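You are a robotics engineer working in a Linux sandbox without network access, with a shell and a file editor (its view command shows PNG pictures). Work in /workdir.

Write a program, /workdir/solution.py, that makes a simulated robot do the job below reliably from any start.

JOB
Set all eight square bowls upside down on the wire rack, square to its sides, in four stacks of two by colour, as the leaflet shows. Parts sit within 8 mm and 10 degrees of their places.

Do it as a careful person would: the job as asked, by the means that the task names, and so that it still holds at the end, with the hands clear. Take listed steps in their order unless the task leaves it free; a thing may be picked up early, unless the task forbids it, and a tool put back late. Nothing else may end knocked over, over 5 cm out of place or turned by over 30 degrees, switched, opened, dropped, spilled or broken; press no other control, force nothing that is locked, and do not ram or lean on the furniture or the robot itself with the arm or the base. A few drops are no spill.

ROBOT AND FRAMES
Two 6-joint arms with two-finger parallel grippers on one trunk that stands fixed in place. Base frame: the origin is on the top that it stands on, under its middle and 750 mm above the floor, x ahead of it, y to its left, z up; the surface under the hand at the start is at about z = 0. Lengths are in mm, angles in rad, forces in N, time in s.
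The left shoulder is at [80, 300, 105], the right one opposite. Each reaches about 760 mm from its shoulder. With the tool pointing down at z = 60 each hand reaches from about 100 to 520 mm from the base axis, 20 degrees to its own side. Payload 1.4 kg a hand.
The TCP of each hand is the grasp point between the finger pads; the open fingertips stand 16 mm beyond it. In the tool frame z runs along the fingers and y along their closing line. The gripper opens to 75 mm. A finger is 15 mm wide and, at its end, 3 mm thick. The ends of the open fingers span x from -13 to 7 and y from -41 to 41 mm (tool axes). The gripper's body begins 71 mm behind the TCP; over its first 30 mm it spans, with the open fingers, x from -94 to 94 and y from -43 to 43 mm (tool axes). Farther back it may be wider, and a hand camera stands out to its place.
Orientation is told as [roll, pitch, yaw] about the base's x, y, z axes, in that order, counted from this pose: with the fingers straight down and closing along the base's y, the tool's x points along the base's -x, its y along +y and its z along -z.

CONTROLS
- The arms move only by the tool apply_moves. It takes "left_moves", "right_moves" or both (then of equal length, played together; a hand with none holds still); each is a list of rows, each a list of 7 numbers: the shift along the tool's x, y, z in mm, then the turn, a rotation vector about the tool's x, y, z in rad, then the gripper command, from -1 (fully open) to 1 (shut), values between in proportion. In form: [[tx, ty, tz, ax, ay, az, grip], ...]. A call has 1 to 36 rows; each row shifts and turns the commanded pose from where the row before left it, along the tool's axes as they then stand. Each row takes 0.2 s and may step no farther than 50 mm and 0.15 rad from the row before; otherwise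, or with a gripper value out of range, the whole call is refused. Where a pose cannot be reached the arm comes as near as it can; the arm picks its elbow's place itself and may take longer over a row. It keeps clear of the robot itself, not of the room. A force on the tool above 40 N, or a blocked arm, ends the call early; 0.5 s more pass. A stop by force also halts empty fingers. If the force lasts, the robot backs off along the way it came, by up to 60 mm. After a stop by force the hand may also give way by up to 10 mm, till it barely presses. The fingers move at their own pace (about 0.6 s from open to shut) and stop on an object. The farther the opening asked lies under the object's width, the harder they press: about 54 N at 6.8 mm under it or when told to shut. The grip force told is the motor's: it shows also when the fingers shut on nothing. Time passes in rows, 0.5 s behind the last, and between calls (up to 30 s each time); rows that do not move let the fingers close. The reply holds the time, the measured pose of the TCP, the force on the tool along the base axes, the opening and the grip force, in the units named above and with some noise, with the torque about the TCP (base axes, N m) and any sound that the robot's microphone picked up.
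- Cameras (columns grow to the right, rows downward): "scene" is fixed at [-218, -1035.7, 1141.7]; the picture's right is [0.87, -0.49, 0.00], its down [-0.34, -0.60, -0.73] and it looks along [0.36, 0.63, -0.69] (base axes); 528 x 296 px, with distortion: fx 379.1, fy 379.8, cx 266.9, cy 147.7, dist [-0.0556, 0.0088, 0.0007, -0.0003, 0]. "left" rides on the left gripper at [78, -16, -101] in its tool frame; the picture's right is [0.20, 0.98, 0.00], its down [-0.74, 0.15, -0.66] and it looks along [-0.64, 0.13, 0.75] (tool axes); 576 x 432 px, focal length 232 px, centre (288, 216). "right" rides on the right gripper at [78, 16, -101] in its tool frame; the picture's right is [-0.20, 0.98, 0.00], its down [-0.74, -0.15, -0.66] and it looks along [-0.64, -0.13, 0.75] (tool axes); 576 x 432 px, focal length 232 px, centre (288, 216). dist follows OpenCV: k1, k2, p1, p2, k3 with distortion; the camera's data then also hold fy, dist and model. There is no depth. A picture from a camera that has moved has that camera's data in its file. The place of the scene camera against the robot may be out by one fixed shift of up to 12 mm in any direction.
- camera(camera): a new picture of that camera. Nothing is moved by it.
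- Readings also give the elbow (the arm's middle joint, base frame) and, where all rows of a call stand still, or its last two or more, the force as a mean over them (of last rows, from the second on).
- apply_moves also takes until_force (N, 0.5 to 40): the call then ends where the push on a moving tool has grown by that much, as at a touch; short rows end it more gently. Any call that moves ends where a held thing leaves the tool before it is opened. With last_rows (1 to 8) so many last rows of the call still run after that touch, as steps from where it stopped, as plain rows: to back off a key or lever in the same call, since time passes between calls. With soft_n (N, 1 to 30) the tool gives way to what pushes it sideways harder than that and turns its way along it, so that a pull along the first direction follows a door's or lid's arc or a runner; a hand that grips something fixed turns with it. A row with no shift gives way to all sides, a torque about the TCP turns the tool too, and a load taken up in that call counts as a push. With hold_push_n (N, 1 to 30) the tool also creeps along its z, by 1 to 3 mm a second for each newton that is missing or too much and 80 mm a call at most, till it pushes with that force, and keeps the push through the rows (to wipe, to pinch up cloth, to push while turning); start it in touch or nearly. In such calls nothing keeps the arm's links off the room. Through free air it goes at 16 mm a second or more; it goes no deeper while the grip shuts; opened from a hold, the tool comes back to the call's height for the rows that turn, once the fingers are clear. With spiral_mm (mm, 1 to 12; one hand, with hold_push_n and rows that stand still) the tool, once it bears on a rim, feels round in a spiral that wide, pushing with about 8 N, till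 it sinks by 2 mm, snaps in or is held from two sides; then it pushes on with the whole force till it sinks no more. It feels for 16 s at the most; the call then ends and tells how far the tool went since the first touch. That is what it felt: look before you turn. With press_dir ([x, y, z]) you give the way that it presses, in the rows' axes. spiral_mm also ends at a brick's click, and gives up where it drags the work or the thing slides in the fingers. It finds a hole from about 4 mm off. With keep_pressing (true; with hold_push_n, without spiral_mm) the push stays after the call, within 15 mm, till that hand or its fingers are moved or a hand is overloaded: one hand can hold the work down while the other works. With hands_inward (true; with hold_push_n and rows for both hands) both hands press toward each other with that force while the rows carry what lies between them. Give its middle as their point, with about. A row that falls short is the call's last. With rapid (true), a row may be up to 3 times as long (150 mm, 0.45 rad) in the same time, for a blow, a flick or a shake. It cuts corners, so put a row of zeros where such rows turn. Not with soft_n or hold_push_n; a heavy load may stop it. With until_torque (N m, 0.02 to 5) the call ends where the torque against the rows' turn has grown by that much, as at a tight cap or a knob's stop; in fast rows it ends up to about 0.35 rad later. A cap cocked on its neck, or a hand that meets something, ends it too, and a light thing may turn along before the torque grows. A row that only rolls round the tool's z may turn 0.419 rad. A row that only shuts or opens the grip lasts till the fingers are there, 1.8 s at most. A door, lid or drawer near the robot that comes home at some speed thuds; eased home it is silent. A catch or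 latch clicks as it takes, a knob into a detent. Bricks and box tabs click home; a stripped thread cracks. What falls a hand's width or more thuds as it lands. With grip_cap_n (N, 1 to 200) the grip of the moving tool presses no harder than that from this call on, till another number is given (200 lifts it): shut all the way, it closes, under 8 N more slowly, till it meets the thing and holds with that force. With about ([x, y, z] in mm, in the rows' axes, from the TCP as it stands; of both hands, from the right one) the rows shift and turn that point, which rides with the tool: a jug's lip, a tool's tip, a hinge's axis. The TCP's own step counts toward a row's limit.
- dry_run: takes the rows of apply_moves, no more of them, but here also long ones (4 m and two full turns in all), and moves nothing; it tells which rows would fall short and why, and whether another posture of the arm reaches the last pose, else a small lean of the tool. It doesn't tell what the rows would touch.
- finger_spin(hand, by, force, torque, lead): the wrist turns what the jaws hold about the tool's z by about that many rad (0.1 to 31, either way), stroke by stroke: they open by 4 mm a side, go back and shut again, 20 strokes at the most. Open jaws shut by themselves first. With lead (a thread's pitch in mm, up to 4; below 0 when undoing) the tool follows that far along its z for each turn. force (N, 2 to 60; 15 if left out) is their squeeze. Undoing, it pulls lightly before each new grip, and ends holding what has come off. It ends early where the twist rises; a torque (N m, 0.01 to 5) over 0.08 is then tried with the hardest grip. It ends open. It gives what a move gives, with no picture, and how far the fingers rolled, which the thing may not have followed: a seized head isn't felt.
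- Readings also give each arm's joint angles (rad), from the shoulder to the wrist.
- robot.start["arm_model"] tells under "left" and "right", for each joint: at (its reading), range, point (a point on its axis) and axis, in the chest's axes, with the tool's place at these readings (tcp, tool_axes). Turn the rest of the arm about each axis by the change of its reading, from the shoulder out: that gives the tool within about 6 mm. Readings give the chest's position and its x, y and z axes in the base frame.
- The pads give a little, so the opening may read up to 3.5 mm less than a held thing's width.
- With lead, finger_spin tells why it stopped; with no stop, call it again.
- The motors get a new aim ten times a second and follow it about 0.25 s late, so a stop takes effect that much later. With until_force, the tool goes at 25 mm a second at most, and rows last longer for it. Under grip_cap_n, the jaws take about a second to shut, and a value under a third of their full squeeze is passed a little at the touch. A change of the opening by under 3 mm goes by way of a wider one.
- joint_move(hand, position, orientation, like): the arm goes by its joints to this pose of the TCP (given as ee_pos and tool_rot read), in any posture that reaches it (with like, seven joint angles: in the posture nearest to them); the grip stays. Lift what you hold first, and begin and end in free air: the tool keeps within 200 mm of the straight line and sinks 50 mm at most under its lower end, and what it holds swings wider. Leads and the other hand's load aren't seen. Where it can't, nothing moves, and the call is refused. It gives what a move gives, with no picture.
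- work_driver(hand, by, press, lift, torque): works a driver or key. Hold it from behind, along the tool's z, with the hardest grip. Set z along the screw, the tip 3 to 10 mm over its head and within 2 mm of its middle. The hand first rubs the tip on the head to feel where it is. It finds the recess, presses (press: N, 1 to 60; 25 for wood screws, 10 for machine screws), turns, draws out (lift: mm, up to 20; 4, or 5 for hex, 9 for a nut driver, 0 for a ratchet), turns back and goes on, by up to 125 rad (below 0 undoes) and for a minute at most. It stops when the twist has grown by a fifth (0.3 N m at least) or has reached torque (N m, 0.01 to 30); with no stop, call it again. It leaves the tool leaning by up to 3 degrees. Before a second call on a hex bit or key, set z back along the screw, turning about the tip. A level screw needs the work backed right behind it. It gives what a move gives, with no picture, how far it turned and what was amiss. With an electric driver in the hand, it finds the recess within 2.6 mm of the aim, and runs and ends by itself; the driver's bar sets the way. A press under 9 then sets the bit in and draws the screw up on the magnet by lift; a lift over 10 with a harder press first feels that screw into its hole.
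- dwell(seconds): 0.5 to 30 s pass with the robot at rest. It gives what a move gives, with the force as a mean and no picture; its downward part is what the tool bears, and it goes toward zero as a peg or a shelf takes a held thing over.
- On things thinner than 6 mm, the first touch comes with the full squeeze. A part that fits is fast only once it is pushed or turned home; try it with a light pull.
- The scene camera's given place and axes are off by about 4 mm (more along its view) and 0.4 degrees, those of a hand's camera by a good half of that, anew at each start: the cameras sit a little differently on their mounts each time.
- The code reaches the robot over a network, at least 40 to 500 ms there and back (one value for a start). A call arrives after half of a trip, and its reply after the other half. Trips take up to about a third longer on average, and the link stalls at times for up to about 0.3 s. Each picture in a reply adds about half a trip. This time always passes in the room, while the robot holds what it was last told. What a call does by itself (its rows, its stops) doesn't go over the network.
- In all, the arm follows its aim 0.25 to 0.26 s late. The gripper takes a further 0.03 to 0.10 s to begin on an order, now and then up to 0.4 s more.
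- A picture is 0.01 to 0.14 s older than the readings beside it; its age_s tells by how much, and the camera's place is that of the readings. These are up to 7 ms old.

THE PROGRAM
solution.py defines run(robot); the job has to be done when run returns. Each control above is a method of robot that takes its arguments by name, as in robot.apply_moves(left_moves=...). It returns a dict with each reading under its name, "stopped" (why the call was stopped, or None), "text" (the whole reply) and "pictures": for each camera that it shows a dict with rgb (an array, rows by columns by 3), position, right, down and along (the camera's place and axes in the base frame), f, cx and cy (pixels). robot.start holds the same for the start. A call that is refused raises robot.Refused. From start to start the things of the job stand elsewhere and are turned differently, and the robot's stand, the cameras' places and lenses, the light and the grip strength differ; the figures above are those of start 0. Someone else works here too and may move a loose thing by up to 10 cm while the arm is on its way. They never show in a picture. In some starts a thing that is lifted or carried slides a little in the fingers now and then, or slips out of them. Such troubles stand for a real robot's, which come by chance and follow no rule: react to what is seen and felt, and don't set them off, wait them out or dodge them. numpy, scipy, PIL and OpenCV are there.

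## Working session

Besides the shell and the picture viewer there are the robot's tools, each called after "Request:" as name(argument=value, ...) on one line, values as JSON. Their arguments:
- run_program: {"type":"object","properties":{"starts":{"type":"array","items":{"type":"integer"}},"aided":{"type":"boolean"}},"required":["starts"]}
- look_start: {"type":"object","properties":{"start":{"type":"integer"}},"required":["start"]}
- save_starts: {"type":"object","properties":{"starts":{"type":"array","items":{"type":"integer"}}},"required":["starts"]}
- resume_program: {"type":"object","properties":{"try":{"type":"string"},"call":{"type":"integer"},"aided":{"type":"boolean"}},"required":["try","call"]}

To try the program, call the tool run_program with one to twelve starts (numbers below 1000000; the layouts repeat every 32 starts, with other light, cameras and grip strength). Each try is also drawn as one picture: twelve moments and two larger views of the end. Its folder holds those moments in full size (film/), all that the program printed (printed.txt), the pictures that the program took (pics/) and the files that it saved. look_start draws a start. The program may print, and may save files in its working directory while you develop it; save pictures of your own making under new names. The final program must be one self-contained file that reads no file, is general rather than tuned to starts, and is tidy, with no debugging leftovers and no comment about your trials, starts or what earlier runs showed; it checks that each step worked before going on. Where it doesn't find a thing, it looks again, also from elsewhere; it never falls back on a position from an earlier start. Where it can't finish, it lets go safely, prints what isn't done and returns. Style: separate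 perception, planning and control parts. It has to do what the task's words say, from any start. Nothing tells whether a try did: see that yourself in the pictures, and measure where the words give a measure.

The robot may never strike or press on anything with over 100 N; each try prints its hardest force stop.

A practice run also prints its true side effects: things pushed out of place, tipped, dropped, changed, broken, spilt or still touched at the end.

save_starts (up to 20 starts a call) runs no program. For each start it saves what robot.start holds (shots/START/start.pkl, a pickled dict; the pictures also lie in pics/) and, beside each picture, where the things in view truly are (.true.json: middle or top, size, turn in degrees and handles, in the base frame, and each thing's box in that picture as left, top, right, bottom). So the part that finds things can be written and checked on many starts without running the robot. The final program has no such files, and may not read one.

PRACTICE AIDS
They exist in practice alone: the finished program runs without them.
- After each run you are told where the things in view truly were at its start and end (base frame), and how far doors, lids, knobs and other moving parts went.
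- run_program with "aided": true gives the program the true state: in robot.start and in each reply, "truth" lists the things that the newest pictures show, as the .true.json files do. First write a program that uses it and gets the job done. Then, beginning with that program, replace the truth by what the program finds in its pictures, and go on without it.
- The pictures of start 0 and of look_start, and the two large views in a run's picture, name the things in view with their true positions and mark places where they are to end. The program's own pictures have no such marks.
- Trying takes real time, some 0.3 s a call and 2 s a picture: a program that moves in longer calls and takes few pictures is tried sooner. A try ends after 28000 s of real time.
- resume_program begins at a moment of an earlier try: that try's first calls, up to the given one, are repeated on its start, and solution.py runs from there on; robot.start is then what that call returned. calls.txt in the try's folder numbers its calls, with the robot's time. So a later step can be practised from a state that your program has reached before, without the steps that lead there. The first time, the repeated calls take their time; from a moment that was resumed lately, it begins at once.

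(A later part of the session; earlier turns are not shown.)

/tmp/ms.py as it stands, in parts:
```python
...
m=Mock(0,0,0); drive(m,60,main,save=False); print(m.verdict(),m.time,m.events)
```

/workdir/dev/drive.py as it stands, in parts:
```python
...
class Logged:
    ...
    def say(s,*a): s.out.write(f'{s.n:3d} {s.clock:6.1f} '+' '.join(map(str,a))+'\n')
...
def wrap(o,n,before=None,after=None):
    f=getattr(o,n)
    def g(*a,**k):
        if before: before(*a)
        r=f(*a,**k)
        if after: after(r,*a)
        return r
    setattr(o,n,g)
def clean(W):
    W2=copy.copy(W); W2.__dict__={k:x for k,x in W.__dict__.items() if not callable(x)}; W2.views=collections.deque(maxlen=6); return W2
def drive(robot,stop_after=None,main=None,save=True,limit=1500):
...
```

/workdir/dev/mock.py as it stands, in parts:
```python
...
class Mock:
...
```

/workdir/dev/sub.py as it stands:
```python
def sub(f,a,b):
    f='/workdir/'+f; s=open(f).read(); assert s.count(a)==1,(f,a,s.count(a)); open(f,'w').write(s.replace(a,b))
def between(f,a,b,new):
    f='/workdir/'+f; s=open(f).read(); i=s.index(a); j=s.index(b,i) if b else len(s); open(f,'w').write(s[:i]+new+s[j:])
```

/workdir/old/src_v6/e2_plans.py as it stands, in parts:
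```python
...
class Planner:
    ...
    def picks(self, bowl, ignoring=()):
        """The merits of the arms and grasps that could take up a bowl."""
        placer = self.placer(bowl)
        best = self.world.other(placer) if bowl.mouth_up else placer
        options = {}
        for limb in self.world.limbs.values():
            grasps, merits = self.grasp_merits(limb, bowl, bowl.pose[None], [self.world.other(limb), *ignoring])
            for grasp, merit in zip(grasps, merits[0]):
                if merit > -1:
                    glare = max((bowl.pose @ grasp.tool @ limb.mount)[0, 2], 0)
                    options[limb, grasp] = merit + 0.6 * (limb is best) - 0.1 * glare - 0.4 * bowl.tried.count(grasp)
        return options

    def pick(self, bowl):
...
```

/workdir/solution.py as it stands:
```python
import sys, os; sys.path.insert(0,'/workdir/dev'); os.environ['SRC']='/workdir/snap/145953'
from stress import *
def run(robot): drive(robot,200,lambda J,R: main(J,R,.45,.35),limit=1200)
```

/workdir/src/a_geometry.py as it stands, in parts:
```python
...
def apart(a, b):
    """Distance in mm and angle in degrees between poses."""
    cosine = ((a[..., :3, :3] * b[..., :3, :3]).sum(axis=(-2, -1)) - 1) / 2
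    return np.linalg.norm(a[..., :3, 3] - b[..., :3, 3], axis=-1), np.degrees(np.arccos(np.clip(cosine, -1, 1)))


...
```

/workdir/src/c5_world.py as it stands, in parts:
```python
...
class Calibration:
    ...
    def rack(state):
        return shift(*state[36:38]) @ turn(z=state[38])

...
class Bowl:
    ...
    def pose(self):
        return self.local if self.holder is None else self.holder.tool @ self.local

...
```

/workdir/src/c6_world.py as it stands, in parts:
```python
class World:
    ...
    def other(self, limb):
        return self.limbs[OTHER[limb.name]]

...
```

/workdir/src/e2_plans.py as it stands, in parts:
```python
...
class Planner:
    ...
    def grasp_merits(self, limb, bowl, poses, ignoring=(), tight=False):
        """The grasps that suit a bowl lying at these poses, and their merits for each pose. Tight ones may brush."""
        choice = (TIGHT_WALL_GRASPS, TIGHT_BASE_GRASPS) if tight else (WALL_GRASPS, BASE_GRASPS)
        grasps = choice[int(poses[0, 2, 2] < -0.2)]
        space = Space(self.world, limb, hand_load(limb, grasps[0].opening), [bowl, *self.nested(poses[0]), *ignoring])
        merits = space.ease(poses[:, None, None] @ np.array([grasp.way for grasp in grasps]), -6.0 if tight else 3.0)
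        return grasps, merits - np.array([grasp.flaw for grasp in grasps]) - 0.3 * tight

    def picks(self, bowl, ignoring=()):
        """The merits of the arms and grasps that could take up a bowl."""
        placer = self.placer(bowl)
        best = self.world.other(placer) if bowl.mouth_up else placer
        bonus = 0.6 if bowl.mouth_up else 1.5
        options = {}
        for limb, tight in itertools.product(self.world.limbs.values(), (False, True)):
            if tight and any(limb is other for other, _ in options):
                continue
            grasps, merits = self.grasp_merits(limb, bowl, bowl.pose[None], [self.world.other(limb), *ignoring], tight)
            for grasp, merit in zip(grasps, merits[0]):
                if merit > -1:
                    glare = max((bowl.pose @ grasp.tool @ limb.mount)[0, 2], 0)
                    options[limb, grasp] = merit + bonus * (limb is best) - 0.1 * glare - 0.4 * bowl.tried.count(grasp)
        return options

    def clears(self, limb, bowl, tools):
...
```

```bash
cd /workdir/dev; cat mock.py; cat drive.py; cat stress.py; cat snap.sh stress.sh; cat /tmp/ms.py
```

```text
"""crude offline robot for logic tests"""
from lib import *
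RGB={'pink':(215,125,125),'yellow':(215,170,50),'green':(95,190,40),'blue':(70,135,190)}
class Mock:
    class Refused(Exception): pass
    def __init__(s,i,seed=0,trouble=0.0):
        s.rng=np.random.default_rng(seed+i); st=shot(i); s.trouble=trouble
        s.told={h:Kinematics(st,h) for h in HANDS}
        s.true={h:s.told[h].corrected(Calibration.ARM*s.rng.standard_normal(18)*np.r_[.3,.3,.3,1,1,1,[.6]*12]) for h in HANDS}
        s.q={h:Limb(st,h).joints for h in HANDS}; s.cmd=dict(s.q); s.w={h:75. for h in HANDS}; s.g={h:75. for h in HANDS}
        s.mount={h:Limb(st,h).told_mount for h in HANDS}
        t=truth(i); cols=['yellow']*2+['pink']*2+['green']*2+['blue']*2
        s.rack=shift(*[x for x in t if 'rack' in x['name']][0]['centre'][:2])
        s.bowls=[dict(c=c,pose=resting(*x['centre'][:2],0,np.radians(x['yaw']),True),by={}) for c,x in zip(cols,[x for x in t if 'square' in x['name']])]
        s.time=0; s.calls=0; s.pics=0; s.least=99; s.events=[]
        s.start=dict(st); s.start.update(s.reply()); s.start['pictures']={h:s.picture(h) for h in HANDS}
    def tool(s,h): return s.true[h].pose(s.q[h])
    def reply(s,stopped=None):
        r=dict(stopped=stopped,text=stopped or "",clock=s.time,left_grasp_force=0,right_grasp_force=0,left_contact_force=[0,0,0],right_contact_force=[0,0,0])
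        for h in HANDS:
            p=s.told[h].pose(s.q[h]); r[h+'_ee_pos']=p[:3,3]; r[h+'_tool_rot']=Rotation.from_matrix(p[:3,:3]@TOOL_DOWN).as_euler('xyz'); r[h+'_grip_width']=s.w[h]; r[h+'_joint angles']=[0]*7
        return r
    def picture(s,h):
        eye=inverse(s.tool(h)@s.mount[h]); items=[]; K=2
        def px(p): return np.round(((p[:,:2]/p[:,2:]*232+[288,216])*K-.5).clip(-9000,9000)*8).astype(np.int32)
        def body(p,c):
            p=carry(eye,p); d=np.linalg.norm(p.mean(0)); p=p[p[:,2]>10]
            if len(p)>2: items.append((d,cv2.convexHull(px(p)),c))
        for b in s.bowls: body(carry(b['pose'],BOWL_SHAPE),RGB[b['c']])
        for bar in RACK_BARS:
            ax=np.argmax(bar[1]-bar[0]); m=np.linspace(bar[0,ax],bar[1,ax],6)
            for a,b in zip(m,m[1:]):
                c=bar.copy(); c[:,ax]=a,b; body(carry(s.rack,lattice(*c.T)),(120,120,120))
        for a,b in RACK_WIRES:
            m=np.linspace(a,b,4)
            for u,v in zip(m,m[1:]):
                n=len(items); body(carry(s.rack,np.vstack([u+lattice(*[(-1,1)]*3),v+lattice(*[(-1,1)]*3)])),(130,130,130))
                if len(items)>n: items[-1]=(items[-1][0]+70,)+items[-1][1:]
        for g in HANDS:
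            for p in hand_bodies(s.w[g]): body(carry(s.tool(g),p),(30,30,30))
        im=np.full((432*K,576*K,3),190,np.uint8)
        for d,hull,c in sorted(items,key=lambda x:-x[0]): cv2.fillConvexPoly(im,hull,c,shift=3)
        im=cv2.resize(im,(576,432),interpolation=cv2.INTER_AREA); P=s.told[h].pose(s.q[h])@s.mount[h]
        return dict(rgb=im,f=232.,cx=288.,cy=216.,position=P[:3,3],right=P[:3,0],down=P[:3,1],along=P[:3,2])
    def camera(s,camera): s.pics+=1; return dict(pictures={camera:s.picture(camera)})
    def joint_move(s,hand,position,orientation,like):
        s.calls+=1; s.time+=.8; s.cmd[hand]=s.told[hand].joints(frame(Rotation.from_euler('xyz',orientation).as_matrix()@TOOL_DOWN,position)); return s.reply()
    def fall(s,b,scatter=0):
        p=b['pose']; up=p[2,2]>0; xy=p[:2,3]+scatter*s.rng.standard_normal(2); e=p[:2,np.argmin(abs(p[2,:2]))]; yaw=np.arctan2(e[1],e[0])
        if scatter>10: up=s.rng.random()<.5
        for _ in range(200):
            loc=carry(inverse(s.rack),[*xy,0])[:2]; sup=DECK if (abs(loc)<RACK_HALF-[0,20]).all() and p[2,3]>DECK else 0.
            near=[o for o in s.bowls if o is not b and abs(o['pose'][2,3]-22-sup)<15 and np.abs(carry(inverse(o['pose']),[*xy,0])[:2]).max()<92]
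            if near and np.linalg.norm(near[0]['pose'][:2,3]-xy)<12 and (near[0]['pose'][2,2]>0)==up: b['pose']=shift(z=10)@near[0]['pose']; return
            if not near and (sup or (abs(loc)>RACK_HALF+50).any() or not scatter): break
            if not scatter: s.events.append('set on other'); break
            xy=xy+8*s.rng.standard_normal(2)
        if not scatter and abs(p[2,3]-22-sup-3)>5: s.events.append(f'release height {p[2,3]-22-sup:.1f}')
        b['pose']=resting(*xy,sup,yaw,up)
    def apply_moves(s,grip_cap_n=None,rapid=False,**k):
        s.calls+=1; s.time+=.5; assert len({len(r) for r in k.values()})==1 and all(1<=len(r)<=36 for r in k.values())
        for h,row in [(n[:-6],r) for rs in zip(*k.values()) for n,r in zip(k,rs)]:
            row=np.array(row); s.time+=.2/len(k)
            if not (np.linalg.norm(row[:3])<=50*(1+2*rapid) and np.linalg.norm(row[3:6])<=.15*(1+2*rapid)): raise s.Refused(f'row {row}')
            c=s.told[h].joints(stepped(s.told[h].pose(s.cmd[h]),row[:6]))
            if s.told[h].slack(c)<-.001: s.events.append('out of reach'); return s.reply('out of reach')
            s.cmd[h]=c; play=np.array([4,5,11,10,8,5])*1e-3; before=s.tool(h); s.q[h]=np.clip(s.q[h],c-play,c+play); T=s.tool(h)
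            g=37.5*(1-row[6]); held=[b for b in s.bowls if h in b['by']]
            for b in held:
                b['pose']=T@b['by'][h]
                if s.rng.random()<s.trouble*apart(before,T)[0]/3000 and len(b['by'])==1:
                    if s.rng.random()<.5:
                        b['by'][h]=turn(y=s.rng.normal(0,.1))@shift(s.rng.normal(0,2),0,0)@b['by'][h]; s.events.append('slide')
                    else:
                        b['by']={}; s.fall(b,5 if T[2,3]<100 or s.rng.random()<.4 else 40); s.w[h]=g; s.events.append('drop'); return s.reply(f'stopped ({h} hand): the held thing left')
            if g>s.g[h]+1:
                s.w[h]=g
                for b in held:
                    del b['by'][h]
                    if not b['by']: s.fall(b)
            elif g<s.g[h]-1:
                s.w[h]=g
                for b in s.bowls:
                    L=inverse(b['pose'])@T; tip=carry(L,[4,0,15])
                    if g<10 and 38<np.abs(L[:2,3]).max()<51 and 8<L[2,3]<28: b['by'][h]=inverse(L); s.w[h]=3.6
                    if 55<g<70 and np.hypot(*tip[:2])<9 and -11<tip[2]<2:
                        b['by'][h]=inverse(shift(0,0,-9-tip[2])@L); s.w[h]=73.1; s.events.append(('cup',tip.round(1))) if abs(tip[2]+5.5)>4.5 else 0
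            s.g[h]=g
            m,r=s.true[h].balls(s.q[h],hand_balls(h,s.w[h])); o=OTHER[h]; m2,r2=s.true[o].balls(s.q[o],hand_balls(o,s.w[o]))
            gs=[rack_distance(m,s.rack)-r,ball_distance(m,m2,r2)-r,m[:,2]-r,*[bowl_distance(m[:21],b['pose'])-r[:21] for b in s.bowls if not b['by']]]
            gap=min(g.min() for g in gs)
            if gap<3 and os.environ.get('V'): k=int(np.argmin([g.min() for g in gs])); print(f'   {s.time:.0f} tight',h,round(gap,1),'thing',k,'ball',gs[k].argmin(),m[gs[k].argmin()].round(),s.q[h].round(2))
            for b in held:
                if b['by'] and abs(b['pose'][2,2])<.95: gap=min(gap,rack_distance(carry(b['pose'],BOWL_SHAPE),s.rack).min())
            s.least=min(s.least,gap)
        return s.reply()
    def verdict(s):
        out=[]
        for c in STACKS:
            for k,b in enumerate(sorted([b for b in s.bowls if b['c']==c],key=lambda b:b['pose'][2,3])):
                P=s.rack@resting(*STACKS[c],DECK+10*k,0,False); out.append(apart(P,alike(b['pose'],P)))
        return np.array(out).max(0).round(1)
if __name__=='__main__':
    import lib; lib.EDGE_LOSS=-.25
    from drive import drive
    tr=float(os.environ.get('TR',0))
    for i in map(int,sys.argv[1:]):
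        d=f'/tmp/mock{i}'; os.system(f'rm -rf {d}; mkdir -p {d}'); os.chdir(d)
        m=Mock(i,int(os.environ.get('SEED',0)),tr); t=time.time(); drive(m,int(os.environ.get('STEPS',0)),save=bool(os.environ.get('SAVE')))
        print('==',i,m.verdict(),f'robot {m.time:.0f}s calls {m.calls} pics {m.pics} cpu {time.time()-t:.0f} least {m.least:.1f}',m.events,flush=True)
from lib import *
import lib, traceback
class Logged:
    def __init__(s,robot):
        s._r=robot; s.start=robot.start; s.Refused=robot.Refused; s.n=0; s.clock=0; s.truth=robot.start.get('truth'); s.out=open('trace.txt','w',buffering=1); s.pic=None; s.last=robot.start
        s.moves=open('moves.jsonl','w',buffering=1)
    def say(s,*a): s.out.write(f'{s.n:3d} {s.clock:6.1f} '+' '.join(map(str,a))+'\n')
    def __getattr__(s,name):
        f=getattr(s._r,name)
        def g(**k):
            s.n+=1; r=f(**k)
            if name=='camera': s.truth=r.get('truth'); s.pic=r['pictures'][k['camera']]; return r
            s.clock=r['clock']; s.last=r
            odd=[l for l in r['text'].split('\n') if l.split(':')[0] not in ('clock','chest position','chest axes') and not l.startswith(('left_','right_')) and 'allow a turn' not in l and l.strip()]
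            if r['stopped'] or odd: s.say('!!',name,r['left_grip_width'],r['right_grip_width'],str(r['stopped'])[:70],[o[:90] for o in odd if o!=r['stopped']])
            return r
        return g
def rel_truth(R,W,b):
    if not R.truth or W.rack is None: return ''
    rk=[t for t in R.truth if 'rack' in t['name']]
    if rk: R.rack=shift(*rk[0]['centre'][:2])@turn(z=np.radians(rk[0]['yaw']+90))
    if 'rack' not in R.__dict__: return ''
    p=(inverse(W.rack)@b.pose); ts=[t for t in R.truth if 'square' in t['name']]
    if not ts: return 'no truth'
    t=min(ts,key=lambda t:np.linalg.norm(carry(inverse(R.rack),t['centre'])-p[:3,3])); c=carry(inverse(R.rack),t['centre'])
    return f"est {p[:3,3].round(1)} tilt {np.degrees(np.arccos(np.clip(p[2,2],-1,1))):.0f} err {(p[:3,3]-c).round(1)} ttilt {t['tilt']}"
def wrap(o,n,before=None,after=None):
    f=getattr(o,n)
    def g(*a,**k):
        if before: before(*a)
        r=f(*a,**k)
        if after: after(r,*a)
        return r
    setattr(o,n,g)
def clean(W):
    W2=copy.copy(W); W2.__dict__={k:x for k,x in W.__dict__.items() if not callable(x)}; W2.views=collections.deque(maxlen=6); return W2
def drive(robot,stop_after=None,main=None,save=True,limit=1500):
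    R=Logged(robot); J=lib.Job(R); W=J.world; os.makedirs('views',exist_ok=True); S={}
    lib.print=lambda *a: (R.say('PRINT',*a),print(R.n,*a))
    def name(x): return getattr(x,'name',None) or getattr(x,'colour','')
    for n in ('take','hand_over','set_down','stack','lower','examine','search','inspect','recover','straighten'):
        wrap(J,n,lambda *a,n=n: R.say('==',n,*map(name,a)))
    def snap(v,limb): pickle.dump((clean(W),limb.name,R.pic,R.truth),open(f'views/{R.n:04d}.pkl','wb'))
    if save: wrap(J,'view',after=snap)
    if not hasattr(lib,'_fr'): lib._fr=lib.fit_rack; lib._find=lib.find_rack
    def fr(*a): S['rack']=r=lib._fr(*a); return r
    def find(*a): S['rack']=r=lib._find(*a); return r
    lib.fit_rack,lib.find_rack=fr,find
    def racked(tag):
        def after(ok,v,*a):
            f=S.pop('rack',None)
            if f: R.say(' ',tag,v.limb.name,ok,f'{f.matched:.3f} seen {f.seen:.2f}',deg(step_between(S['p0'],v.pose)),W.calibration.state[36:].round(2))
        return after
    wrap(W,'sight_rack',lambda v,*a: S.update(p0=v.pose),racked('rack')); wrap(W,'rack_unchanged',lambda v,*a: S.update(p0=v.pose),racked('hover'))
    wrap(W,'fit',after=lambda f,*a: S.setdefault('fits',[]).append(f))
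    wrap(W,'note_bowl',after=lambda r,v,b,f: S.update(noted=f))
    def tracked(r,v,b):
        fs=S.pop('fits',[]); f=S.pop('noted',None) or (max(fs,key=lambda f:f.matched) if fs else None)
        if r is not None or f:
            R.say('  trk',v.limb.name,b.colour,r,f'm {f.matched:.2f} s {f.seen:.2f} n{len(fs)}' if f else '',rel_truth(R,W,b),('inhand',deg(step_between(b.grasp.held,inverse(b.local))).tolist(),'w',float(b.holder.width)) if b.holder else b.support)
    wrap(W,'track',lambda *a: (S.pop('fits',0),S.pop('noted',0)),tracked)
    def studied(r,v,b):
        f=S.get('noted')
        if r or len(W.showing(b))>1 and v in W.showing(b): R.say('  std',v.limb.name,b.colour,r,len(W.showing(b)),f'm {f.matched:.2f} s {f.seen:.2f}' if f and r else '',rel_truth(R,W,b) if r else '')
    wrap(W,'study',after=studied)
    wrap(W,'discover',after=lambda b,v,c: b and R.say('  new',v.limb.name,c,f'm {S["noted"].matched:.2f} s {S["noted"].seen:.2f}',rel_truth(R,W,b),b.support))
    D=J.drive
    wrap(D,'grip',lambda l,o: S.update(o=D.openings[l],t=R.clock),lambda r,l,o: o!=S['o'] and R.say('  grip',l.name,o,l.width,R.last[l.name+'_grasp_force'],R.last[l.name+'_contact_force'],f'{R.clock-S["t"]:.1f}s','other',W.other(l).width))
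    wrap(D,'part',lambda *a: S.update(t=R.clock),lambda r,g,o,away,l,goal: R.say('  part',l.name,l.width,R.last[l.name+'_grasp_force'],np.round(apart(l.tool,goal),1),f'{R.clock-S["t"]:.1f}s'))
    wrap(D,'settle',lambda l,g,*w: S.update(s0=(R.n,np.round(apart(l.tool,g),1))),lambda r,l,g,*w: R.say('  settle',l.name,R.n-S['s0'][0],S['s0'][1],np.round(apart(l.tool,g),1),R.last[l.name+'_contact_force']))
    def played(r,cs):
        for l,c in cs.items(): R.moves.write(json.dumps(dict(n=R.n,t=R.clock,hand=l.name,rows=len(c),q0=S['q0'][l].tolist(),cmd=np.array(c)[-3:].tolist(),q=l.joints.tolist(),sag=D.sags[l].tolist(),w=float(l.width),held=W.held_by(l) is not None,force=list(map(float,R.last[l.name+'_contact_force']))))+'\n')
    wrap(D,'play',lambda cs: S.update(q0={l:l.joints for l in cs}),played)
    wrap(D,'relax',after=lambda r,l,*o: R.say('  relax',l.name,l.width,R.last[l.name+'_grasp_force'],R.last[l.name+'_contact_force']))
    P=J.planner
    wrap(P,'hand_over',after=lambda r,*a: R.say('  plan',f'tilt {np.degrees(np.arccos(r[0][2,2])):.0f}',(r[0]-r[1])[:3,3].round(),f'turn {apart(r[0],r[1])[1]:.0f}'))
    if not hasattr(lib,'_route'): lib._route=lib.Space.route
    def route(sp,a,b,*r):
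        path,lack=lib._route(sp,a,b,*r); rm=sp.room(path)
        if rm.min()<3 or lack>12: R.say('  route',f'ends {rm[0]:.0f} {rm[-1]:.0f} min {rm.min():.0f} at {rm.argmin()} lack {lack:.0f}')
        return path,lack
    lib.Space.route=route
    def late(*a):
        if R.clock>R.__dict__.get('limit',limit): raise KeyboardInterrupt
    wrap(J,'view',late)
    if stop_after: J.MOST_STEPS=stop_after
    try: main(J,R) if main else J.run()
    except KeyboardInterrupt: lib.print('dev time limit')
    except Exception: R.say(traceback.format_exc()); print(traceback.format_exc()[-900:])
    R.say('cal',np.degrees(W.calibration.state[:6]).round(1),W.calibration.state[6:9].round(1),np.degrees(W.calibration.state[18:24]).round(1),W.calibration.state[24:27].round(1))
    return J
def resumed(robot,run,n,main=None,limit=400,steps=60):
    """go on from the world that was known at picture n of a run"""
    import see
    W=see.load(run,n)[0]; keep=lib.World; lib.World=lambda start: W
    def go(J,R):
        lib.World=keep; J.search_from=[]; J.drive.call('dwell',seconds=.5); R.limit=R.clock+limit
        for l in J.limbs:
            b=W.held_by(l); J.drive.openings[l]=b.grasp.closing if b else float(np.clip(round(l.width),0,75))
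            if b: J.grasps[l]=b.grasp
        J.calibrate=lambda: True
        main(J,R) if main else J.run()
    return drive(robot,steps,go)
"""provoked mishaps, to practise the recoveries"""
from drive import *
import lib
def main(J,R,p_drop=.45,p_off=.35):
    D,W,P=J.drive,J.world,J.planner; seed=int(os.getcwd().split('start')[-1]) if 'start' in os.getcwd() else 0
    rng=np.random.default_rng(seed); S=dict(done=set(),mode=None); part=D.part; lower=J.lower; glide=D.glide; settle=D.settle
    def my_part(giver,opening,away,taker,goal):
        b=W.held_by(taker); key=(b.colour,len(P.stack(b.colour))); S['mode']=None
        if key not in S['done']:
            S['done'].add(key); u=rng.random(); S['mode']='drop' if u<p_drop else 'off' if u<p_drop+p_off else None
        if S['mode']!='drop': return part(giver,opening,away,taker,goal)
        paths={giver: timed(giver, straight(giver, *away), BRISK, wait=1), taker: timed(taker, straight(taker, goal), BRISK, wait=4)}
        k=int(rng.integers(2,10)); D.openings[giver]=opening; D.steer({l:p[:k] for l,p in paths.items()})
        R.say('PROVOKE drop',key,'row',k,(b.pose-P.seat(b))[:3,3].round(),f'tilt {np.degrees(np.arccos(b.pose[2,2])):.0f}')
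        D.grip(taker,75.); D.grip(taker,67.)
        if taker.width>69: R.say('PROVOKE still held'); return part(giver,opening,away[-1:],taker,goal)
        W.drop(taker); raise Setback('provoked drop')
    D.part=my_part
    def my_lower(limb,bowl,seat,way):
        if S['mode']!='off': return lower(limb,bowl,seat,way)
        S['mode']=None; a=rng.uniform(0,6.28); r=rng.uniform(5,12); yaw=rng.choice([0,0,1,-1])*rng.uniform(.12,.25)
        off=shift(*seat[:3,3])@shift(r*np.cos(a),r*np.sin(a),3)@turn(z=yaw)@shift(*-seat[:3,3])
        R.say('PROVOKE off',bowl.colour,len(P.stack(bowl.colour)),np.round([r*np.cos(a),r*np.sin(a),np.degrees(yaw)],1))
        def gl(l,*g): D.glide=glide; return glide(l,*[off@x for x in g])
        def se(l,g,*a,**k): D.settle=settle; return settle(l,off@g,*a,**k)
        cs=J.check_seat
        def check(*a):
            J.check_seat=cs; r=cs(*a); D.glide,D.settle=gl,se; return r
        J.check_seat=check
        try: return lower(limb,bowl,seat,way)
        finally: D.glide,D.settle,J.check_seat=glide,settle,cs
    J.lower=my_lower
    J.run()
# usage: sh dev/snap.sh [steps]  -> dev solution.py running a snapshot of src with logging
d=/workdir/snap/$(date +%H%M%S); mkdir -p $d; cp /workdir/src/*.py $d/
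cat > /workdir/solution.py <<X
import sys, os; sys.path.insert(0,'/workdir/dev'); os.environ['SRC']='$d'
from drive import drive
def run(robot): drive(robot,${1:-60})
X
d=/workdir/snap/$(date +%H%M%S); mkdir -p $d; cp /workdir/src/*.py $d/
cat > /workdir/solution.py <<X
import sys, os; sys.path.insert(0,'/workdir/dev'); os.environ['SRC']='$d'
from stress import *
def run(robot): drive(robot,200,lambda J,R: main(J,R,${2:-.45},${3:-.35}),limit=${1:-1200})
X
import sys; sys.path.insert(0,'/workdir/dev')
from mock import *
import lib; lib.EDGE_LOSS=-.25
from stress import main, drive
d='/tmp/mock0'; os.system(f'rm -rf {d}; mkdir -p {d}'); os.chdir(d)
m=Mock(0,0,0); drive(m,60,main,save=False); print(m.verdict(),m.time,m.events)
```

```bash
cd /workdir/dev; python - <<'E'
import sub
sub.sub('dev/drive.py',"""    wrap(P,'hand_over',after""","""    wrap(P,'hop',after=lambda r,*a: R.say('  hop',(r[2][1]-r[2][0])[:3,3].round(),f'turn {apart(r[2][0],r[2][1])[1]:.0f} up {(r[2][1]-r[2][2])[2,3]:.0f}'))
    wrap(P,'hand_over',after""")
E
(TR=0 STEPS=60 timeout 560 python mock.py 0 > /tmp/m0.txt 2>&1 &); TR=1 STEPS=60 timeout 560 python mock.py 3 > /tmp/m3.txt 2>&1; sleep 2; tail -n 20 /tmp/m0.txt /tmp/m3.txt; grep plan /tmp/mock0/trace.txt
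```

```text
==> /tmp/m0.txt <==

==> /tmp/m3.txt <==
236 the pink bowl has slipped from the right hand
236 stopped (right hand): the held thing left
366 all eight bowls are in their places
== 3 [2.  0.2] robot 551s calls 259 pics 107 cpu 83 least -13.6 ['slide', 'slide', 'drop']
 47   79.6   plan tilt 116 [ 2.  3. 50.] turn 73
 79  121.5   plan tilt 115 [-5. -4. 49.] turn 81
112  165.7   plan tilt 128 [-14.  10.  48.] turn 62
145  212.3   plan tilt 107 [-2. -1. 52.] turn 73
193  281.5   plan tilt 123 [ -0. -18.  87.] turn 66
226  331.7   plan tilt 102 [ -4.   1. 117.] turn 79
276  401.9   plan tilt 128 [  0. -24.  82.] turn 66
```

```bash
cd /workdir/dev; sleep 5; cat /tmp/m0.txt; grep plan /tmp/mock0/trace.txt; echo; grep -h plan ../runs/035*start0/trace.txt ../runs/035*start7/trace.txt ../runs/035*start8/trace.txt 2>/dev/null| head -30; ls ../runs | tail -20; V=1 TR=1 STEPS=60 timeout 560 python mock.py 3 > /tmp/m3.txt 2>&1; grep tight /tmp/m3.txt | awk '$4<-3' | head -30
```

```text
336 all eight bowls are in their places
== 0 [2.2 0.2] robot 497s calls 239 pics 97 cpu 91 least 5.3 []
 47   79.6   plan tilt 116 [ 2.  3. 50.] turn 73
 79  121.5   plan tilt 115 [-5. -4. 49.] turn 81
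112  165.7   plan tilt 128 [-14.  10.  48.] turn 62
145  212.3   plan tilt 107 [-2. -1. 52.] turn 73
193  281.5   plan tilt 123 [ -0. -18.  87.] turn 66
226  331.7   plan tilt 102 [ -4.   1. 117.] turn 79
276  401.9   plan tilt 128 [  0. -24.  82.] turn 66
311  455.6   plan tilt 136 [-15.   5.  92.] turn 70

 43  115.8   plan tilt 121 [-4. 11. 50.] turn 73
 75  180.8   plan tilt 107 [ 0.  2. 51.] turn 75
117  257.9   plan tilt 129 [-2.  6. 48.] turn 71
155  330.1   plan tilt 127 [-18.  10.  50.] turn 61
212  441.9   plan tilt 124 [ -6. -13.  90.] turn 68
289  580.2   plan tilt 121 [ 7. 14. 86.] turn 66
332  655.0 PRINT the pink bowl lies elsewhere than planned
490  977.4   plan tilt 138 [-6.  9. 95.] turn 53
510 1011.0   plan tilt 139 [-12.   6.  94.] turn 54
591 1147.7   plan tilt 127 [10. 19. 85.] turn 61
029_start6
029_start7
030_start6
031_start6
032_start6
033_start6
034_start6
035_start10
035_start11
035_start12
035_start13
035_start3
035_start6
035_start8
035_start9
036_start8
037_start14
037_start15
037_start16
037_start17
   381 tight left -12.9 thing 0 ball 22 [ 295. -157.  146.] [-1.29  0.36  1.33  0.53  0.56 -0.57]
```

```bash
cd /workdir/dev; grep -E "^ *(2[3-9][0-9]) " /tmp/mock3/trace.txt | cut -c1-170 | head -70; grep -B3 -A3 "\-12.9" /tmp/m3.txt
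```

```text
230  352.4   settle right 0 [0.5 0. ] [0.5 0. ] [0, 0, 0]
231  352.4   trk right pink True m 1.00 s 0.93 n1  0.0
232  353.5   settle right 0 [0.2 0. ] [0.2 0. ] [0, 0, 0]
233  354.2   grip right 0.0 3.6 0 [0, 0, 0] 0.7s other 36.0
235  355.9   trk right pink True m 1.00 s 0.84 n1  ('inhand', [-0.1, 0.1, -0.2, -0.1, -0.0, 0.0], 'w', 3.6)
235  355.9 == hand_over right pink
235  355.9   plan tilt 122 [-15.  22.  88.] turn 60
236  362.6 !! apply_moves 36.0 0.0 stopped (right hand): the held thing left []
236  362.6 PRINT the pink bowl has slipped from the right hand
236  362.6 PRINT stopped (right hand): the held thing left
236  362.6 == recover
237  363.3   grip right 36.0 36.0 0 [0, 0, 0] 0.7s other 36.0
237  363.3 == inspect
240  368.0   rack left True 0.126 seen 0.31 [-0.2 -0.8  0.1 -0.1  0.1  0. ] [385.83 -42.81  -0.01]
240  368.0   trk left yellow True m 1.00 s 0.92 n1  149.4
240  368.0   trk left pink True m 1.00 s 0.82 n1  149.4
240  368.0   trk left green True m 1.00 s 0.79 n1  149.4
240  368.0   trk left blue True m 1.00 s 0.84 n1  159.4
243  372.5   rack right True 0.081 seen 0.36 [ 1.5 -0.1 -0.6 -0.  -0.2 -0.1] [385.84 -42.76  -0.01]
243  372.5   trk right green True m 1.00 s 0.94 n1  149.4
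243  372.5   trk right yellow True m 1.00 s 0.71 n1  149.4
243  372.5   trk right blue True m 1.00 s 0.68 n1  159.4
243  372.5   trk right pink True m 1.00 s 0.73 n1  149.4
243  372.5   trk right green True m 1.00 s 0.74 n1  0.0
243  372.5   new right pink m 1.00 s 0.93  0.0
243  372.5 == take pink
245  376.1   grip left 75.0 75.0 0 [0, 0, 0] 0.7s other 36.0
245  376.1   route ends 85 -5 min -5 at 27 lack 17
246  376.1 Traceback (most recent call last):
246  376.1 cal [ 0.3 -1.4  0.3 -1.2 -0.8 -0.4] [-0.1 -1.7 -3.1] [ 0.1 -0.3  0.2  3.   1.  -0.9] [-0.5  2.1  6.5]
236 the pink bowl has slipped from the right hand
236 stopped (right hand): the held thing left
   381 tight left -12.9 thing 0 ball 22 [ 295. -157.  146.] [-1.29  0.36  1.33  0.53  0.56 -0.57]
~~~~~~~^^^^^^^^^^^^^^^^^^^^^^^^^^^^^^^^^^^^^^^^^^^^^^^^^^^^^
  File "/workdir/src/g1_arm.py", line 116, in follow
    self.steer({limb: timed(limb, path, paces)})
--
                                  ~~~^^^
TypeError: object of type 'int' has no len()

== 3 [307.9 180. ] robot 381s calls 174 pics 72 cpu 40 least -12.9 ['slide', 'slide', 'drop']
```

```bash
cd /workdir/dev; python - <<'E'
import sub
sub.sub('src/e2_plans.py','''        for limb, tight in itertools.product(self.world.limbs.values(), (False, True)):
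            if tight and any(limb is other for other, _ in options):
                continue
            grasps, merits = self.grasp_merits(limb, bowl, bowl.pose[None], [self.world.other(limb), *ignoring], tight)
            for grasp, merit in zip(grasps, merits[0]):
                if merit > -1:
                    glare = max((bowl.pose @ grasp.tool @ limb.mount)[0, 2], 0)
                    options[limb, grasp] = merit + bonus * (limb is best) - 0.1 * glare - 0.4 * bowl.tried.count(grasp)
        return options
''','''        for limb in self.world.limbs.values():
            grasps, merits = self.grasp_merits(limb, bowl, bowl.pose[None], [self.world.other(limb), *ignoring], tight)
            for grasp, merit in zip(grasps, merits[0]):
                if merit > -1:
                    glare = max((bowl.pose @ grasp.tool @ limb.mount)[0, 2], 0)
                    options[limb, grasp] = merit + bonus * (limb is best) - 0.1 * glare - 0.4 * bowl.tried.count(grasp)
        return options if options or tight else self.picks(bowl, ignoring, tight=True)
''')
sub.sub('src/e2_plans.py','''    def picks(self, bowl, ignoring=()):
        """The merits of the arms and grasps that could take up a bowl."""''','''    def picks(self, bowl, ignoring=(), tight=False):
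        """The merits of the arms and grasps that could take up a bowl; of tight ones if there are no others."""''')
sub.sub('dev/mock.py',"""k=int(np.argmin([g.min() for g in gs])); print(f'   {s.time:.0f} tight',h,round(gap,1),'thing',k,'ball',gs[k].argmin(),m[gs[k].argmin()].round(),s.q[h].round(2))""","""j=int(np.argmin([g.min() for g in gs])); print(f'   {s.time:.0f} tight',h,round(gap,1),'thing',j,'ball',gs[j].argmin(),m[gs[j].argmin()].round(),s.q[h].round(2))""")
E
cat reach.py | head -40; (timeout 560 python /tmp/ms.py > /tmp/m0.txt 2>&1 &);  V=1 TR=2 STEPS=80 timeout 560 python mock.py 5 > /tmp/m3.txt 2>&1; sleep 20; tail -n 20 /tmp/m0.txt /tmp/m3.txt | cut -c1-220
```

```text
"""how often a bowl that lies anywhere on the rack can be taken"""
from see import *
import lib
def trial(kind,n=60,seed=0,show=False):
    W,l,v,tr=load('037_start14',115); rng=np.random.default_rng(seed); bad=[]
    for l in W.limbs.values(): l.joints=RESTS[l.name][-1]
    far=Bowl('blue',resting(520,-430,0,0,True)),Bowl('blue',resting(520,430,0,0,True))
    for k in range(n):
        W.rack=shift(*[(383,-38),(383,12),(383,62),(333,12)][k%4]); W.bowls=[]
        x,y,yaw=rng.uniform((-85,-110,0),(85,110,1.57))
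        pose=W.rack@resting(x,y,DECK,yaw,kind=='up')
        if kind=='cocked':
            x,y=list(STACKS.values())[k//4%4]; a=rng.uniform(0,6.28); t=rng.uniform(.15,.6)
            W.bowls.append(Bowl('pink',W.rack@resting(x,y,DECK,0,False)))
            pose=W.rack@shift(x,y,DECK+22+10+22*t)@turn(z=a)@shift(x=50*t)@turn(y=t)@turn(z=yaw)@UPSIDE_DOWN
        b=Bowl('pink',pose); W.bowls.append(b)
        for c,(sx,sy) in STACKS.items():
            p=W.rack@resting(sx,sy,DECK,0,False)
            if apart(p,pose)[0]>(75 if kind=='up' else 98) and rng.random()<.7: W.bowls.append(Bowl('green',p))
        if not Planner(W).picks(b): bad.append((k%4,round(x),round(y),round(np.degrees(yaw))))
    print(kind,len(bad),'of',n,bad[:8] if show else '')
def cases():
    for run,n,c in (('037_start14',122,'pink'),('037_start16',335,'blue')):
        W,l,v,tr=load(run,n); b=[b for b in W.bowls if b.colour==c and b.mouth_up and W.on_rack(b)][0]
        p=Planner(W).picks(b); print(run,len(p),max(p.values(),default=None))
if __name__=='__main__':
    cases()
    for k in ('up','down','cocked'): trial(k,show=True)
==> /tmp/m0.txt <==
227 the blue bowl has slipped from the right hand
227 provoked drop
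298 the pink bowl has slipped from the left hand
298 provoked drop
380 the yellow bowl has slipped from the left hand
380 provoked drop
389 all eight bowls are in their places
[5.4 0.2] 572.599999999997 ['release height 8.8', 'release height 9.2', 'set on other', 'release height 92.2']

==> /tmp/m3.txt <==
52 the blue bowl has slipped from the left hand
52 stopped (left hand): the held thing left
138 the green bowl has slid in the fingers
173 the yellow bowl has slipped from the right hand
173 stopped (right hand): the held thing left
261 the pink bowl has slipped from the left hand
261 stopped (left hand): the held thing left
305 the green bowl has slipped from the right hand
305 stopped (right hand): the held thing left
343 the green bowl has slipped from the right hand
343 stopped (right hand): the held thing left
367 neither hand can take the green bowl
403 not done: the upper green bowl is not in its place
== 5 [263.   7.] robot 609s calls 282 pics 121 cpu 100 least 3.7 ['drop', 'slide', 'slide', 'drop', 'slide', 'slide', 'slide', 'slide', 'drop', 'slide', 'drop', 'drop']
```

```bash
cd /workdir/dev; grep -E "^ *(34[3-9]|3[56][0-9]) " /tmp/mock5/trace.txt | grep -v "trk" | cut -c1-170 | head -40; cat > /tmp/m5.py <<'E'
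import sys; sys.path.insert(0,'/workdir/dev')
from mock import *
import lib; lib.EDGE_LOSS=-.25
from drive import drive
os.chdir('/tmp/mock5')
m=Mock(5,0,2); J=drive(m,80,save=False)
print(m.rack[:3,3]); [print(b['c'],b['pose'][:3,3].round(),b['pose'][2,2].round()) for b in m.bowls]
from drive import clean
pickle.dump(clean(J.world),open('/tmp/w5.pkl','wb'))
E
python /tmp/m5.py | tail -10; cd /workdir; sh dev/stress.sh 1200 .45 .3; cat solution.py
```

```text
343  507.1 !! apply_moves 75.0 0.0 stopped (right hand): the held thing left []
343  507.1 PRINT the green bowl has slipped from the right hand
343  507.1 PRINT stopped (right hand): the held thing left
343  507.1 == recover
344  507.8   grip right 36.0 36.0 0 [0, 0, 0] 0.7s other 75.0
344  507.8 == inspect
347  511.1   rack right True 0.083 seen 0.34 [-0.1  0.2  0.2 -0.1  0.   0. ] [383.04 -39.03  -0.  ]
350  514.8   rack left True 0.190 seen 0.43 [ 0.1  0.4 -0.1  0.  -0.  -0. ] [383.05 -39.11  -0.  ]
350  514.8 == search
353  519.4   rack right True 0.166 seen 0.33 [ 0.4  0.6  0.9  0.1 -0.1  0.1] [383.06 -39.03  -0.  ]
356  526.4   rack left True 0.185 seen 0.34 [ 1.9  1.3  0.9  0.3 -0.3 -0.1] [383.07 -38.96  -0.  ]
361  537.9   new right green m 1.00 s 0.84  0.0
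361  537.9 == examine green
367  549.4 PRINT neither hand can take the green bowl
367  549.4 == take yellow
403 not done: the upper green bowl is not in its place
[383. -38.   0.]
yellow [334.  26. 181.] -1.0
yellow [334.  26. 171.] -1.0
pink [433.  26. 181.] -1.0
pink [433.  26. 171.] -1.0
green [333. -92. 171.] -1.0
green [ 540. -161.   22.] -1.0
blue [433. -93. 171.] -1.0
blue [433. -93. 181.] -1.0
import sys, os; sys.path.insert(0,'/workdir/dev'); os.environ['SRC']='/workdir/snap/155653'
from stress import *
def run(robot): drive(robot,200,lambda J,R: main(J,R,.45,.3),limit=1200)
```

Request:
run_program(starts=[14,16,18,19], aided=true)

```text
start 14: the program ran to its end; ended at 870 s after 494 calls; force stops 0; side effects: none; picture: runs/038_start14/film.png
truly, at the start (base frame, mm): square bowl middle [283.0, 194.0, 22.0], turned -89.0 degrees; square bowl middle [398.0, -431.0, 22.0], turned -121.0 degrees; square bowl middle [333.0, 322.0, 22.0], turned 3.0 degrees; square bowl middle [375.0, -289.0, 22.0], turned -71.0 degrees; square bowl middle [479.0, 218.0, 22.0], turned -118.0 degrees; square bowl middle [228.0, -363.0, 22.0], turned -144.0 degrees; square bowl middle [420.0, 461.0, 22.0], turned -37.0 degrees; square bowl middle [240.0, -503.0, 22.0], turned 94.0 degrees; bowl leaflet middle [615.0, -405.0, 133.0], turned -91.0 degrees; wire rack middle [383.0, -38.0, 86.0], turned -90.0 degrees
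truly, at the end (base frame, mm): square bowl middle [334.0, 31.0, 181.0], turned 180.0 degrees; square bowl middle [334.0, 31.0, 171.0], turned 90.0 degrees; square bowl middle [431.0, 22.0, 181.0], turned 87.0 degrees; square bowl middle [431.0, 22.0, 171.0], turned -93.0 degrees; square bowl middle [336.0, -92.0, 171.0], turned 1.0 degrees; square bowl middle [336.0, -92.0, 181.0], turned 91.0 degrees; square bowl middle [432.0, -90.0, 171.0], turned -91.0 degrees; square bowl middle [432.0, -90.0, 181.0], turned 179.0 degrees; wire rack middle [382.0, -37.0, 86.0], turned -90.0 degrees; bowl leaflet middle [615.0, -405.0, 133.0], turned -91.0 degrees
87 the pink bowl is not seen where it was
124 the pink bowl has slipped from the left hand
124 provoked drop
494 all eight bowls are in their places

start 16: the program ran to its end; ended at 1203 s after 608 calls; force stops 0; side effects: none; picture: runs/038_start16/film.png
truly, at the start (base frame, mm): square bowl middle [295.0, 245.0, 22.0], turned -27.0 degrees; square bowl middle [431.0, -443.0, 22.0], turned 170.0 degrees; square bowl middle [301.0, 421.0, 22.0], turned 125.0 degrees; square bowl middle [425.0, -309.0, 22.0], turned -78.0 degrees; square bowl middle [479.0, 209.0, 22.0], turned 142.0 degrees; square bowl middle [194.0, -317.0, 22.0], turned -107.0 degrees; square bowl middle [538.0, 421.0, 22.0], turned 139.0 degrees; square bowl middle [216.0, -539.0, 22.0], turned -176.0 degrees; bowl leaflet middle [607.0, -312.0, 133.0], turned -88.0 degrees; wire rack middle [383.0, -38.0, 86.0], turned -90.0 degrees
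truly, at the end (base frame, mm): square bowl middle [295.0, 245.0, 22.0], turned -27.0 degrees; square bowl middle [335.0, 24.0, 171.0], turned 179.0 degrees; square bowl middle [430.0, 22.0, 181.0], turned 97.0 degrees; square bowl middle [430.0, 22.0, 171.0], turned -173.0 degrees; square bowl middle [334.0, -92.0, 171.0], turned 90.0 degrees; square bowl middle [334.0, -92.0, 181.0], turned 90.0 degrees; square bowl middle [434.0, -92.0, 171.0], turned 88.0 degrees; square bowl middle [434.0, -92.0, 181.0], turned -2.0 degrees; wire rack middle [384.0, -38.0, 86.0], turned -90.0 degrees; bowl leaflet middle [607.0, -312.0, 133.0], turned -88.0 degrees
133 the pink bowl has slipped from the left hand
133 provoked drop
277 the blue bowl has slipped from the right hand
277 provoked drop
298 the blue bowl has slid in the fingers
425 what is on the rack has shifted
485 the pink bowl has slipped from the left hand
485 provoked drop
608 dev time limit

start 18: the program ran to its end; ended at 1204 s after 693 calls; force stops 0; side effects: none; picture: runs/038_start18/film.png
truly, at the start (base frame, mm): square bowl middle [291.0, 228.0, 22.0], turned 11.0 degrees; square bowl middle [404.0, -457.0, 22.0], turned 112.0 degrees; square bowl middle [297.0, 369.0, 22.0], turned -79.0 degrees; square bowl middle [443.0, -271.0, 22.0], turned -168.0 degrees; square bowl middle [473.0, 248.0, 22.0], turned 101.0 degrees; square bowl middle [300.0, -286.0, 22.0], turned -59.0 degrees; square bowl middle [430.0, 479.0, 22.0], turned 20.0 degrees; square bowl middle [220.0, -453.0, 22.0], turned -90.0 degrees; bowl leaflet middle [618.0, -416.0, 133.0], turned -90.0 degrees; wire rack middle [383.0, -38.0, 86.0], turned -90.0 degrees
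truly, at the end (base frame, mm): square bowl middle [336.0, 24.0, 171.0], turned 180.0 degrees; square bowl middle [434.0, 22.0, 181.0], turned 3.0 degrees; square bowl middle [434.0, 22.0, 171.0], turned 3.0 degrees; square bowl middle [335.0, -94.0, 171.0], turned 180.0 degrees; square bowl middle [300.0, -286.0, 22.0], turned -59.0 degrees; square bowl middle [432.0, -97.0, 171.0], turned -2.0 degrees; wire rack middle [385.0, -38.0, 86.0], turned -90.0 degrees; bowl leaflet middle [618.0, -416.0, 133.0], turned -90.0 degrees
49 the blue bowl is not seen where it was
80 the blue bowl has slipped from the right hand
80 provoked drop
181 the pink bowl has slipped from the left hand
181 provoked drop
270 the green bowl has slipped from the right hand
270 provoked drop
425 the blue bowl has slipped from the right hand
425 provoked drop
693 dev time limit

start 19: the program ran to its end; ended at 1116 s after 538 calls; force stops 0; side effects: none; picture: runs/038_start19/film.png
truly, at the start (base frame, mm): square bowl middle [272.0, 273.0, 22.0], turned -26.0 degrees; square bowl middle [412.0, -437.0, 22.0], turned -84.0 degrees; square bowl middle [219.0, 439.0, 22.0], turned 154.0 degrees; square bowl middle [430.0, -234.0, 22.0], turned 92.0 degrees; square bowl middle [426.0, 273.0, 22.0], turned -62.0 degrees; square bowl middle [286.0, -261.0, 22.0], turned 155.0 degrees; square bowl middle [358.0, 467.0, 22.0], turned -70.0 degrees; square bowl middle [236.0, -485.0, 22.0], turned -138.0 degrees; bowl leaflet middle [604.0, -401.0, 133.0], turned -91.0 degrees; wire rack middle [383.0, 12.0, 86.0], turned -90.0 degrees
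truly, at the end (base frame, mm): square bowl middle [334.0, 76.0, 181.0], turned 179.0 degrees; square bowl middle [334.0, 76.0, 171.0], turned 89.0 degrees; square bowl middle [433.0, 71.0, 181.0], turned -180.0 degrees; square bowl middle [433.0, 71.0, 171.0], turned 90.0 degrees; square bowl middle [338.0, -42.0, 171.0], turned -88.0 degrees; square bowl middle [338.0, -42.0, 181.0], turned -88.0 degrees; square bowl middle [433.0, -42.0, 171.0], turned -95.0 degrees; square bowl middle [433.0, -42.0, 181.0], turned 175.0 degrees; bowl leaflet middle [604.0, -401.0, 133.0], turned -91.0 degrees; wire rack middle [383.0, 12.0, 86.0], turned -90.0 degrees
54 the blue bowl has slipped from the right hand
54 provoked drop
108 the pink bowl has slipped from the left hand
108 provoked drop
161 the green bowl has slipped from the right hand
161 provoked drop
418 the green bowl has slipped from the right hand
418 provoked drop
538 all eight bowls are in their places
```

```bash
cd /workdir; grep -E "==|PRINT|!!|PROV|hop|Trace" runs/038_start18/trace.txt | cut -c1-150 | sed -n '1,200p' | awk '{printf "%s | ", $0} NR%3==0{print ""}'
```

```text
 21   55.6 == search |  45  106.8 == take blue |  49  114.3 PRINT the blue bowl is not seen where it was | 
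 49  114.3 == recover |  50  115.6 == inspect |  54  121.9 == search | 
 57  128.2 == take blue |  65  137.6 == hand_over left blue |  78  158.7 PROVOKE drop ('blue', 0) row 3 [ 1.  2. 54.] tilt 118 | 
 80  160.9 PRINT the blue bowl has slipped from the right hand |  80  160.9 PRINT provoked drop |  80  160.9 == recover | 
 83  165.5 == inspect |  87  171.6 == take blue |  98  187.6 == set_down right blue | 
104  198.9 == inspect | 108  207.9 == take blue | 117  224.1 == hand_over left blue | 
143  260.9 == lower right blue   | 150  267.5 == inspect | 154  273.6 == take pink | 
165  290.1 == hand_over right pink | 179  314.4 PROVOKE drop ('pink', 0) row 7 [-4. -7. 39.] tilt 123 | 181  316.6 PRINT the pink bowl has slipped from the left hand | 
181  316.6 PRINT provoked drop | 181  316.6 == recover | 184  320.3 == inspect | 
188  327.3 == take pink | 209  354.6   hop [22. 28. -2.] turn 46 up 0 | 210  359.6 == lower left pink   | 
217  366.1 == inspect | 221  374.1 == take blue | 231  388.2 == straighten right blue | 
237  393.9 == inspect | 241  400.0 == take green | 254  414.8 == hand_over left green | 
268  437.4 PROVOKE drop ('green', 0) row 9 [-8.  1. 41.] tilt 151 | 270  440.2 PRINT the green bowl has slipped from the right hand | 270  440.2 PRINT provoked drop | 
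270  440.2 == recover | 273  445.4 == inspect | 277  455.4 == take green | 
287  470.2   hop [ 9. -5. -1.] turn 22 up 0 | 288  473.1 == lower right green   | 295  481.8 == inspect | 
299  487.0 == take yellow | 312  505.2 == hand_over right yellow | 343  547.0 PROVOKE off yellow 0 [ -5.6  -7.1 -10.4] | 
343  547.0 == lower left yellow   | 349  553.8 == inspect | 353  559.3 == take yellow | 
363  572.8 == straighten left yellow | 368  578.4 == inspect | 372  585.3 == take blue | 
382  598.3 == set_down right blue | 389  612.9 == take blue | 401  632.8 == hand_over left blue | 
423  663.6 PROVOKE drop ('blue', 1) row 8 [17. 27. 93.] tilt 115 | 424  664.8 !! apply_moves 35.7 75.0 None ['heard: thud'] | 425  665.8 !! apply_moves 35.7 67.0 None ['heard: thud, thud'] | 
425  665.8 PRINT the blue bowl has slipped from the right hand | 425  665.8 PRINT provoked drop | 425  665.8 == recover | 
428  670.2 == inspect | 434  684.2 == search | 524  892.4 == take pink | 
532  901.0 == set_down left pink | 538  913.0 == take pink | 548  931.4 == hand_over right pink | 
577  969.3 PROVOKE off pink 1 [ 9.4 -6.2  0. ] | 577  969.3 == lower left pink   | 584  977.2 == inspect | 
592  998.5 == search | 668 1166.3 == take pink | 685 1190.7   hop [-25.   5.  -3.] turn 20 up 20 | 
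686 1194.1 == lower left pink   | 692 1200.2 == inspect | 693 1203.6 PRINT dev time limit | 
```

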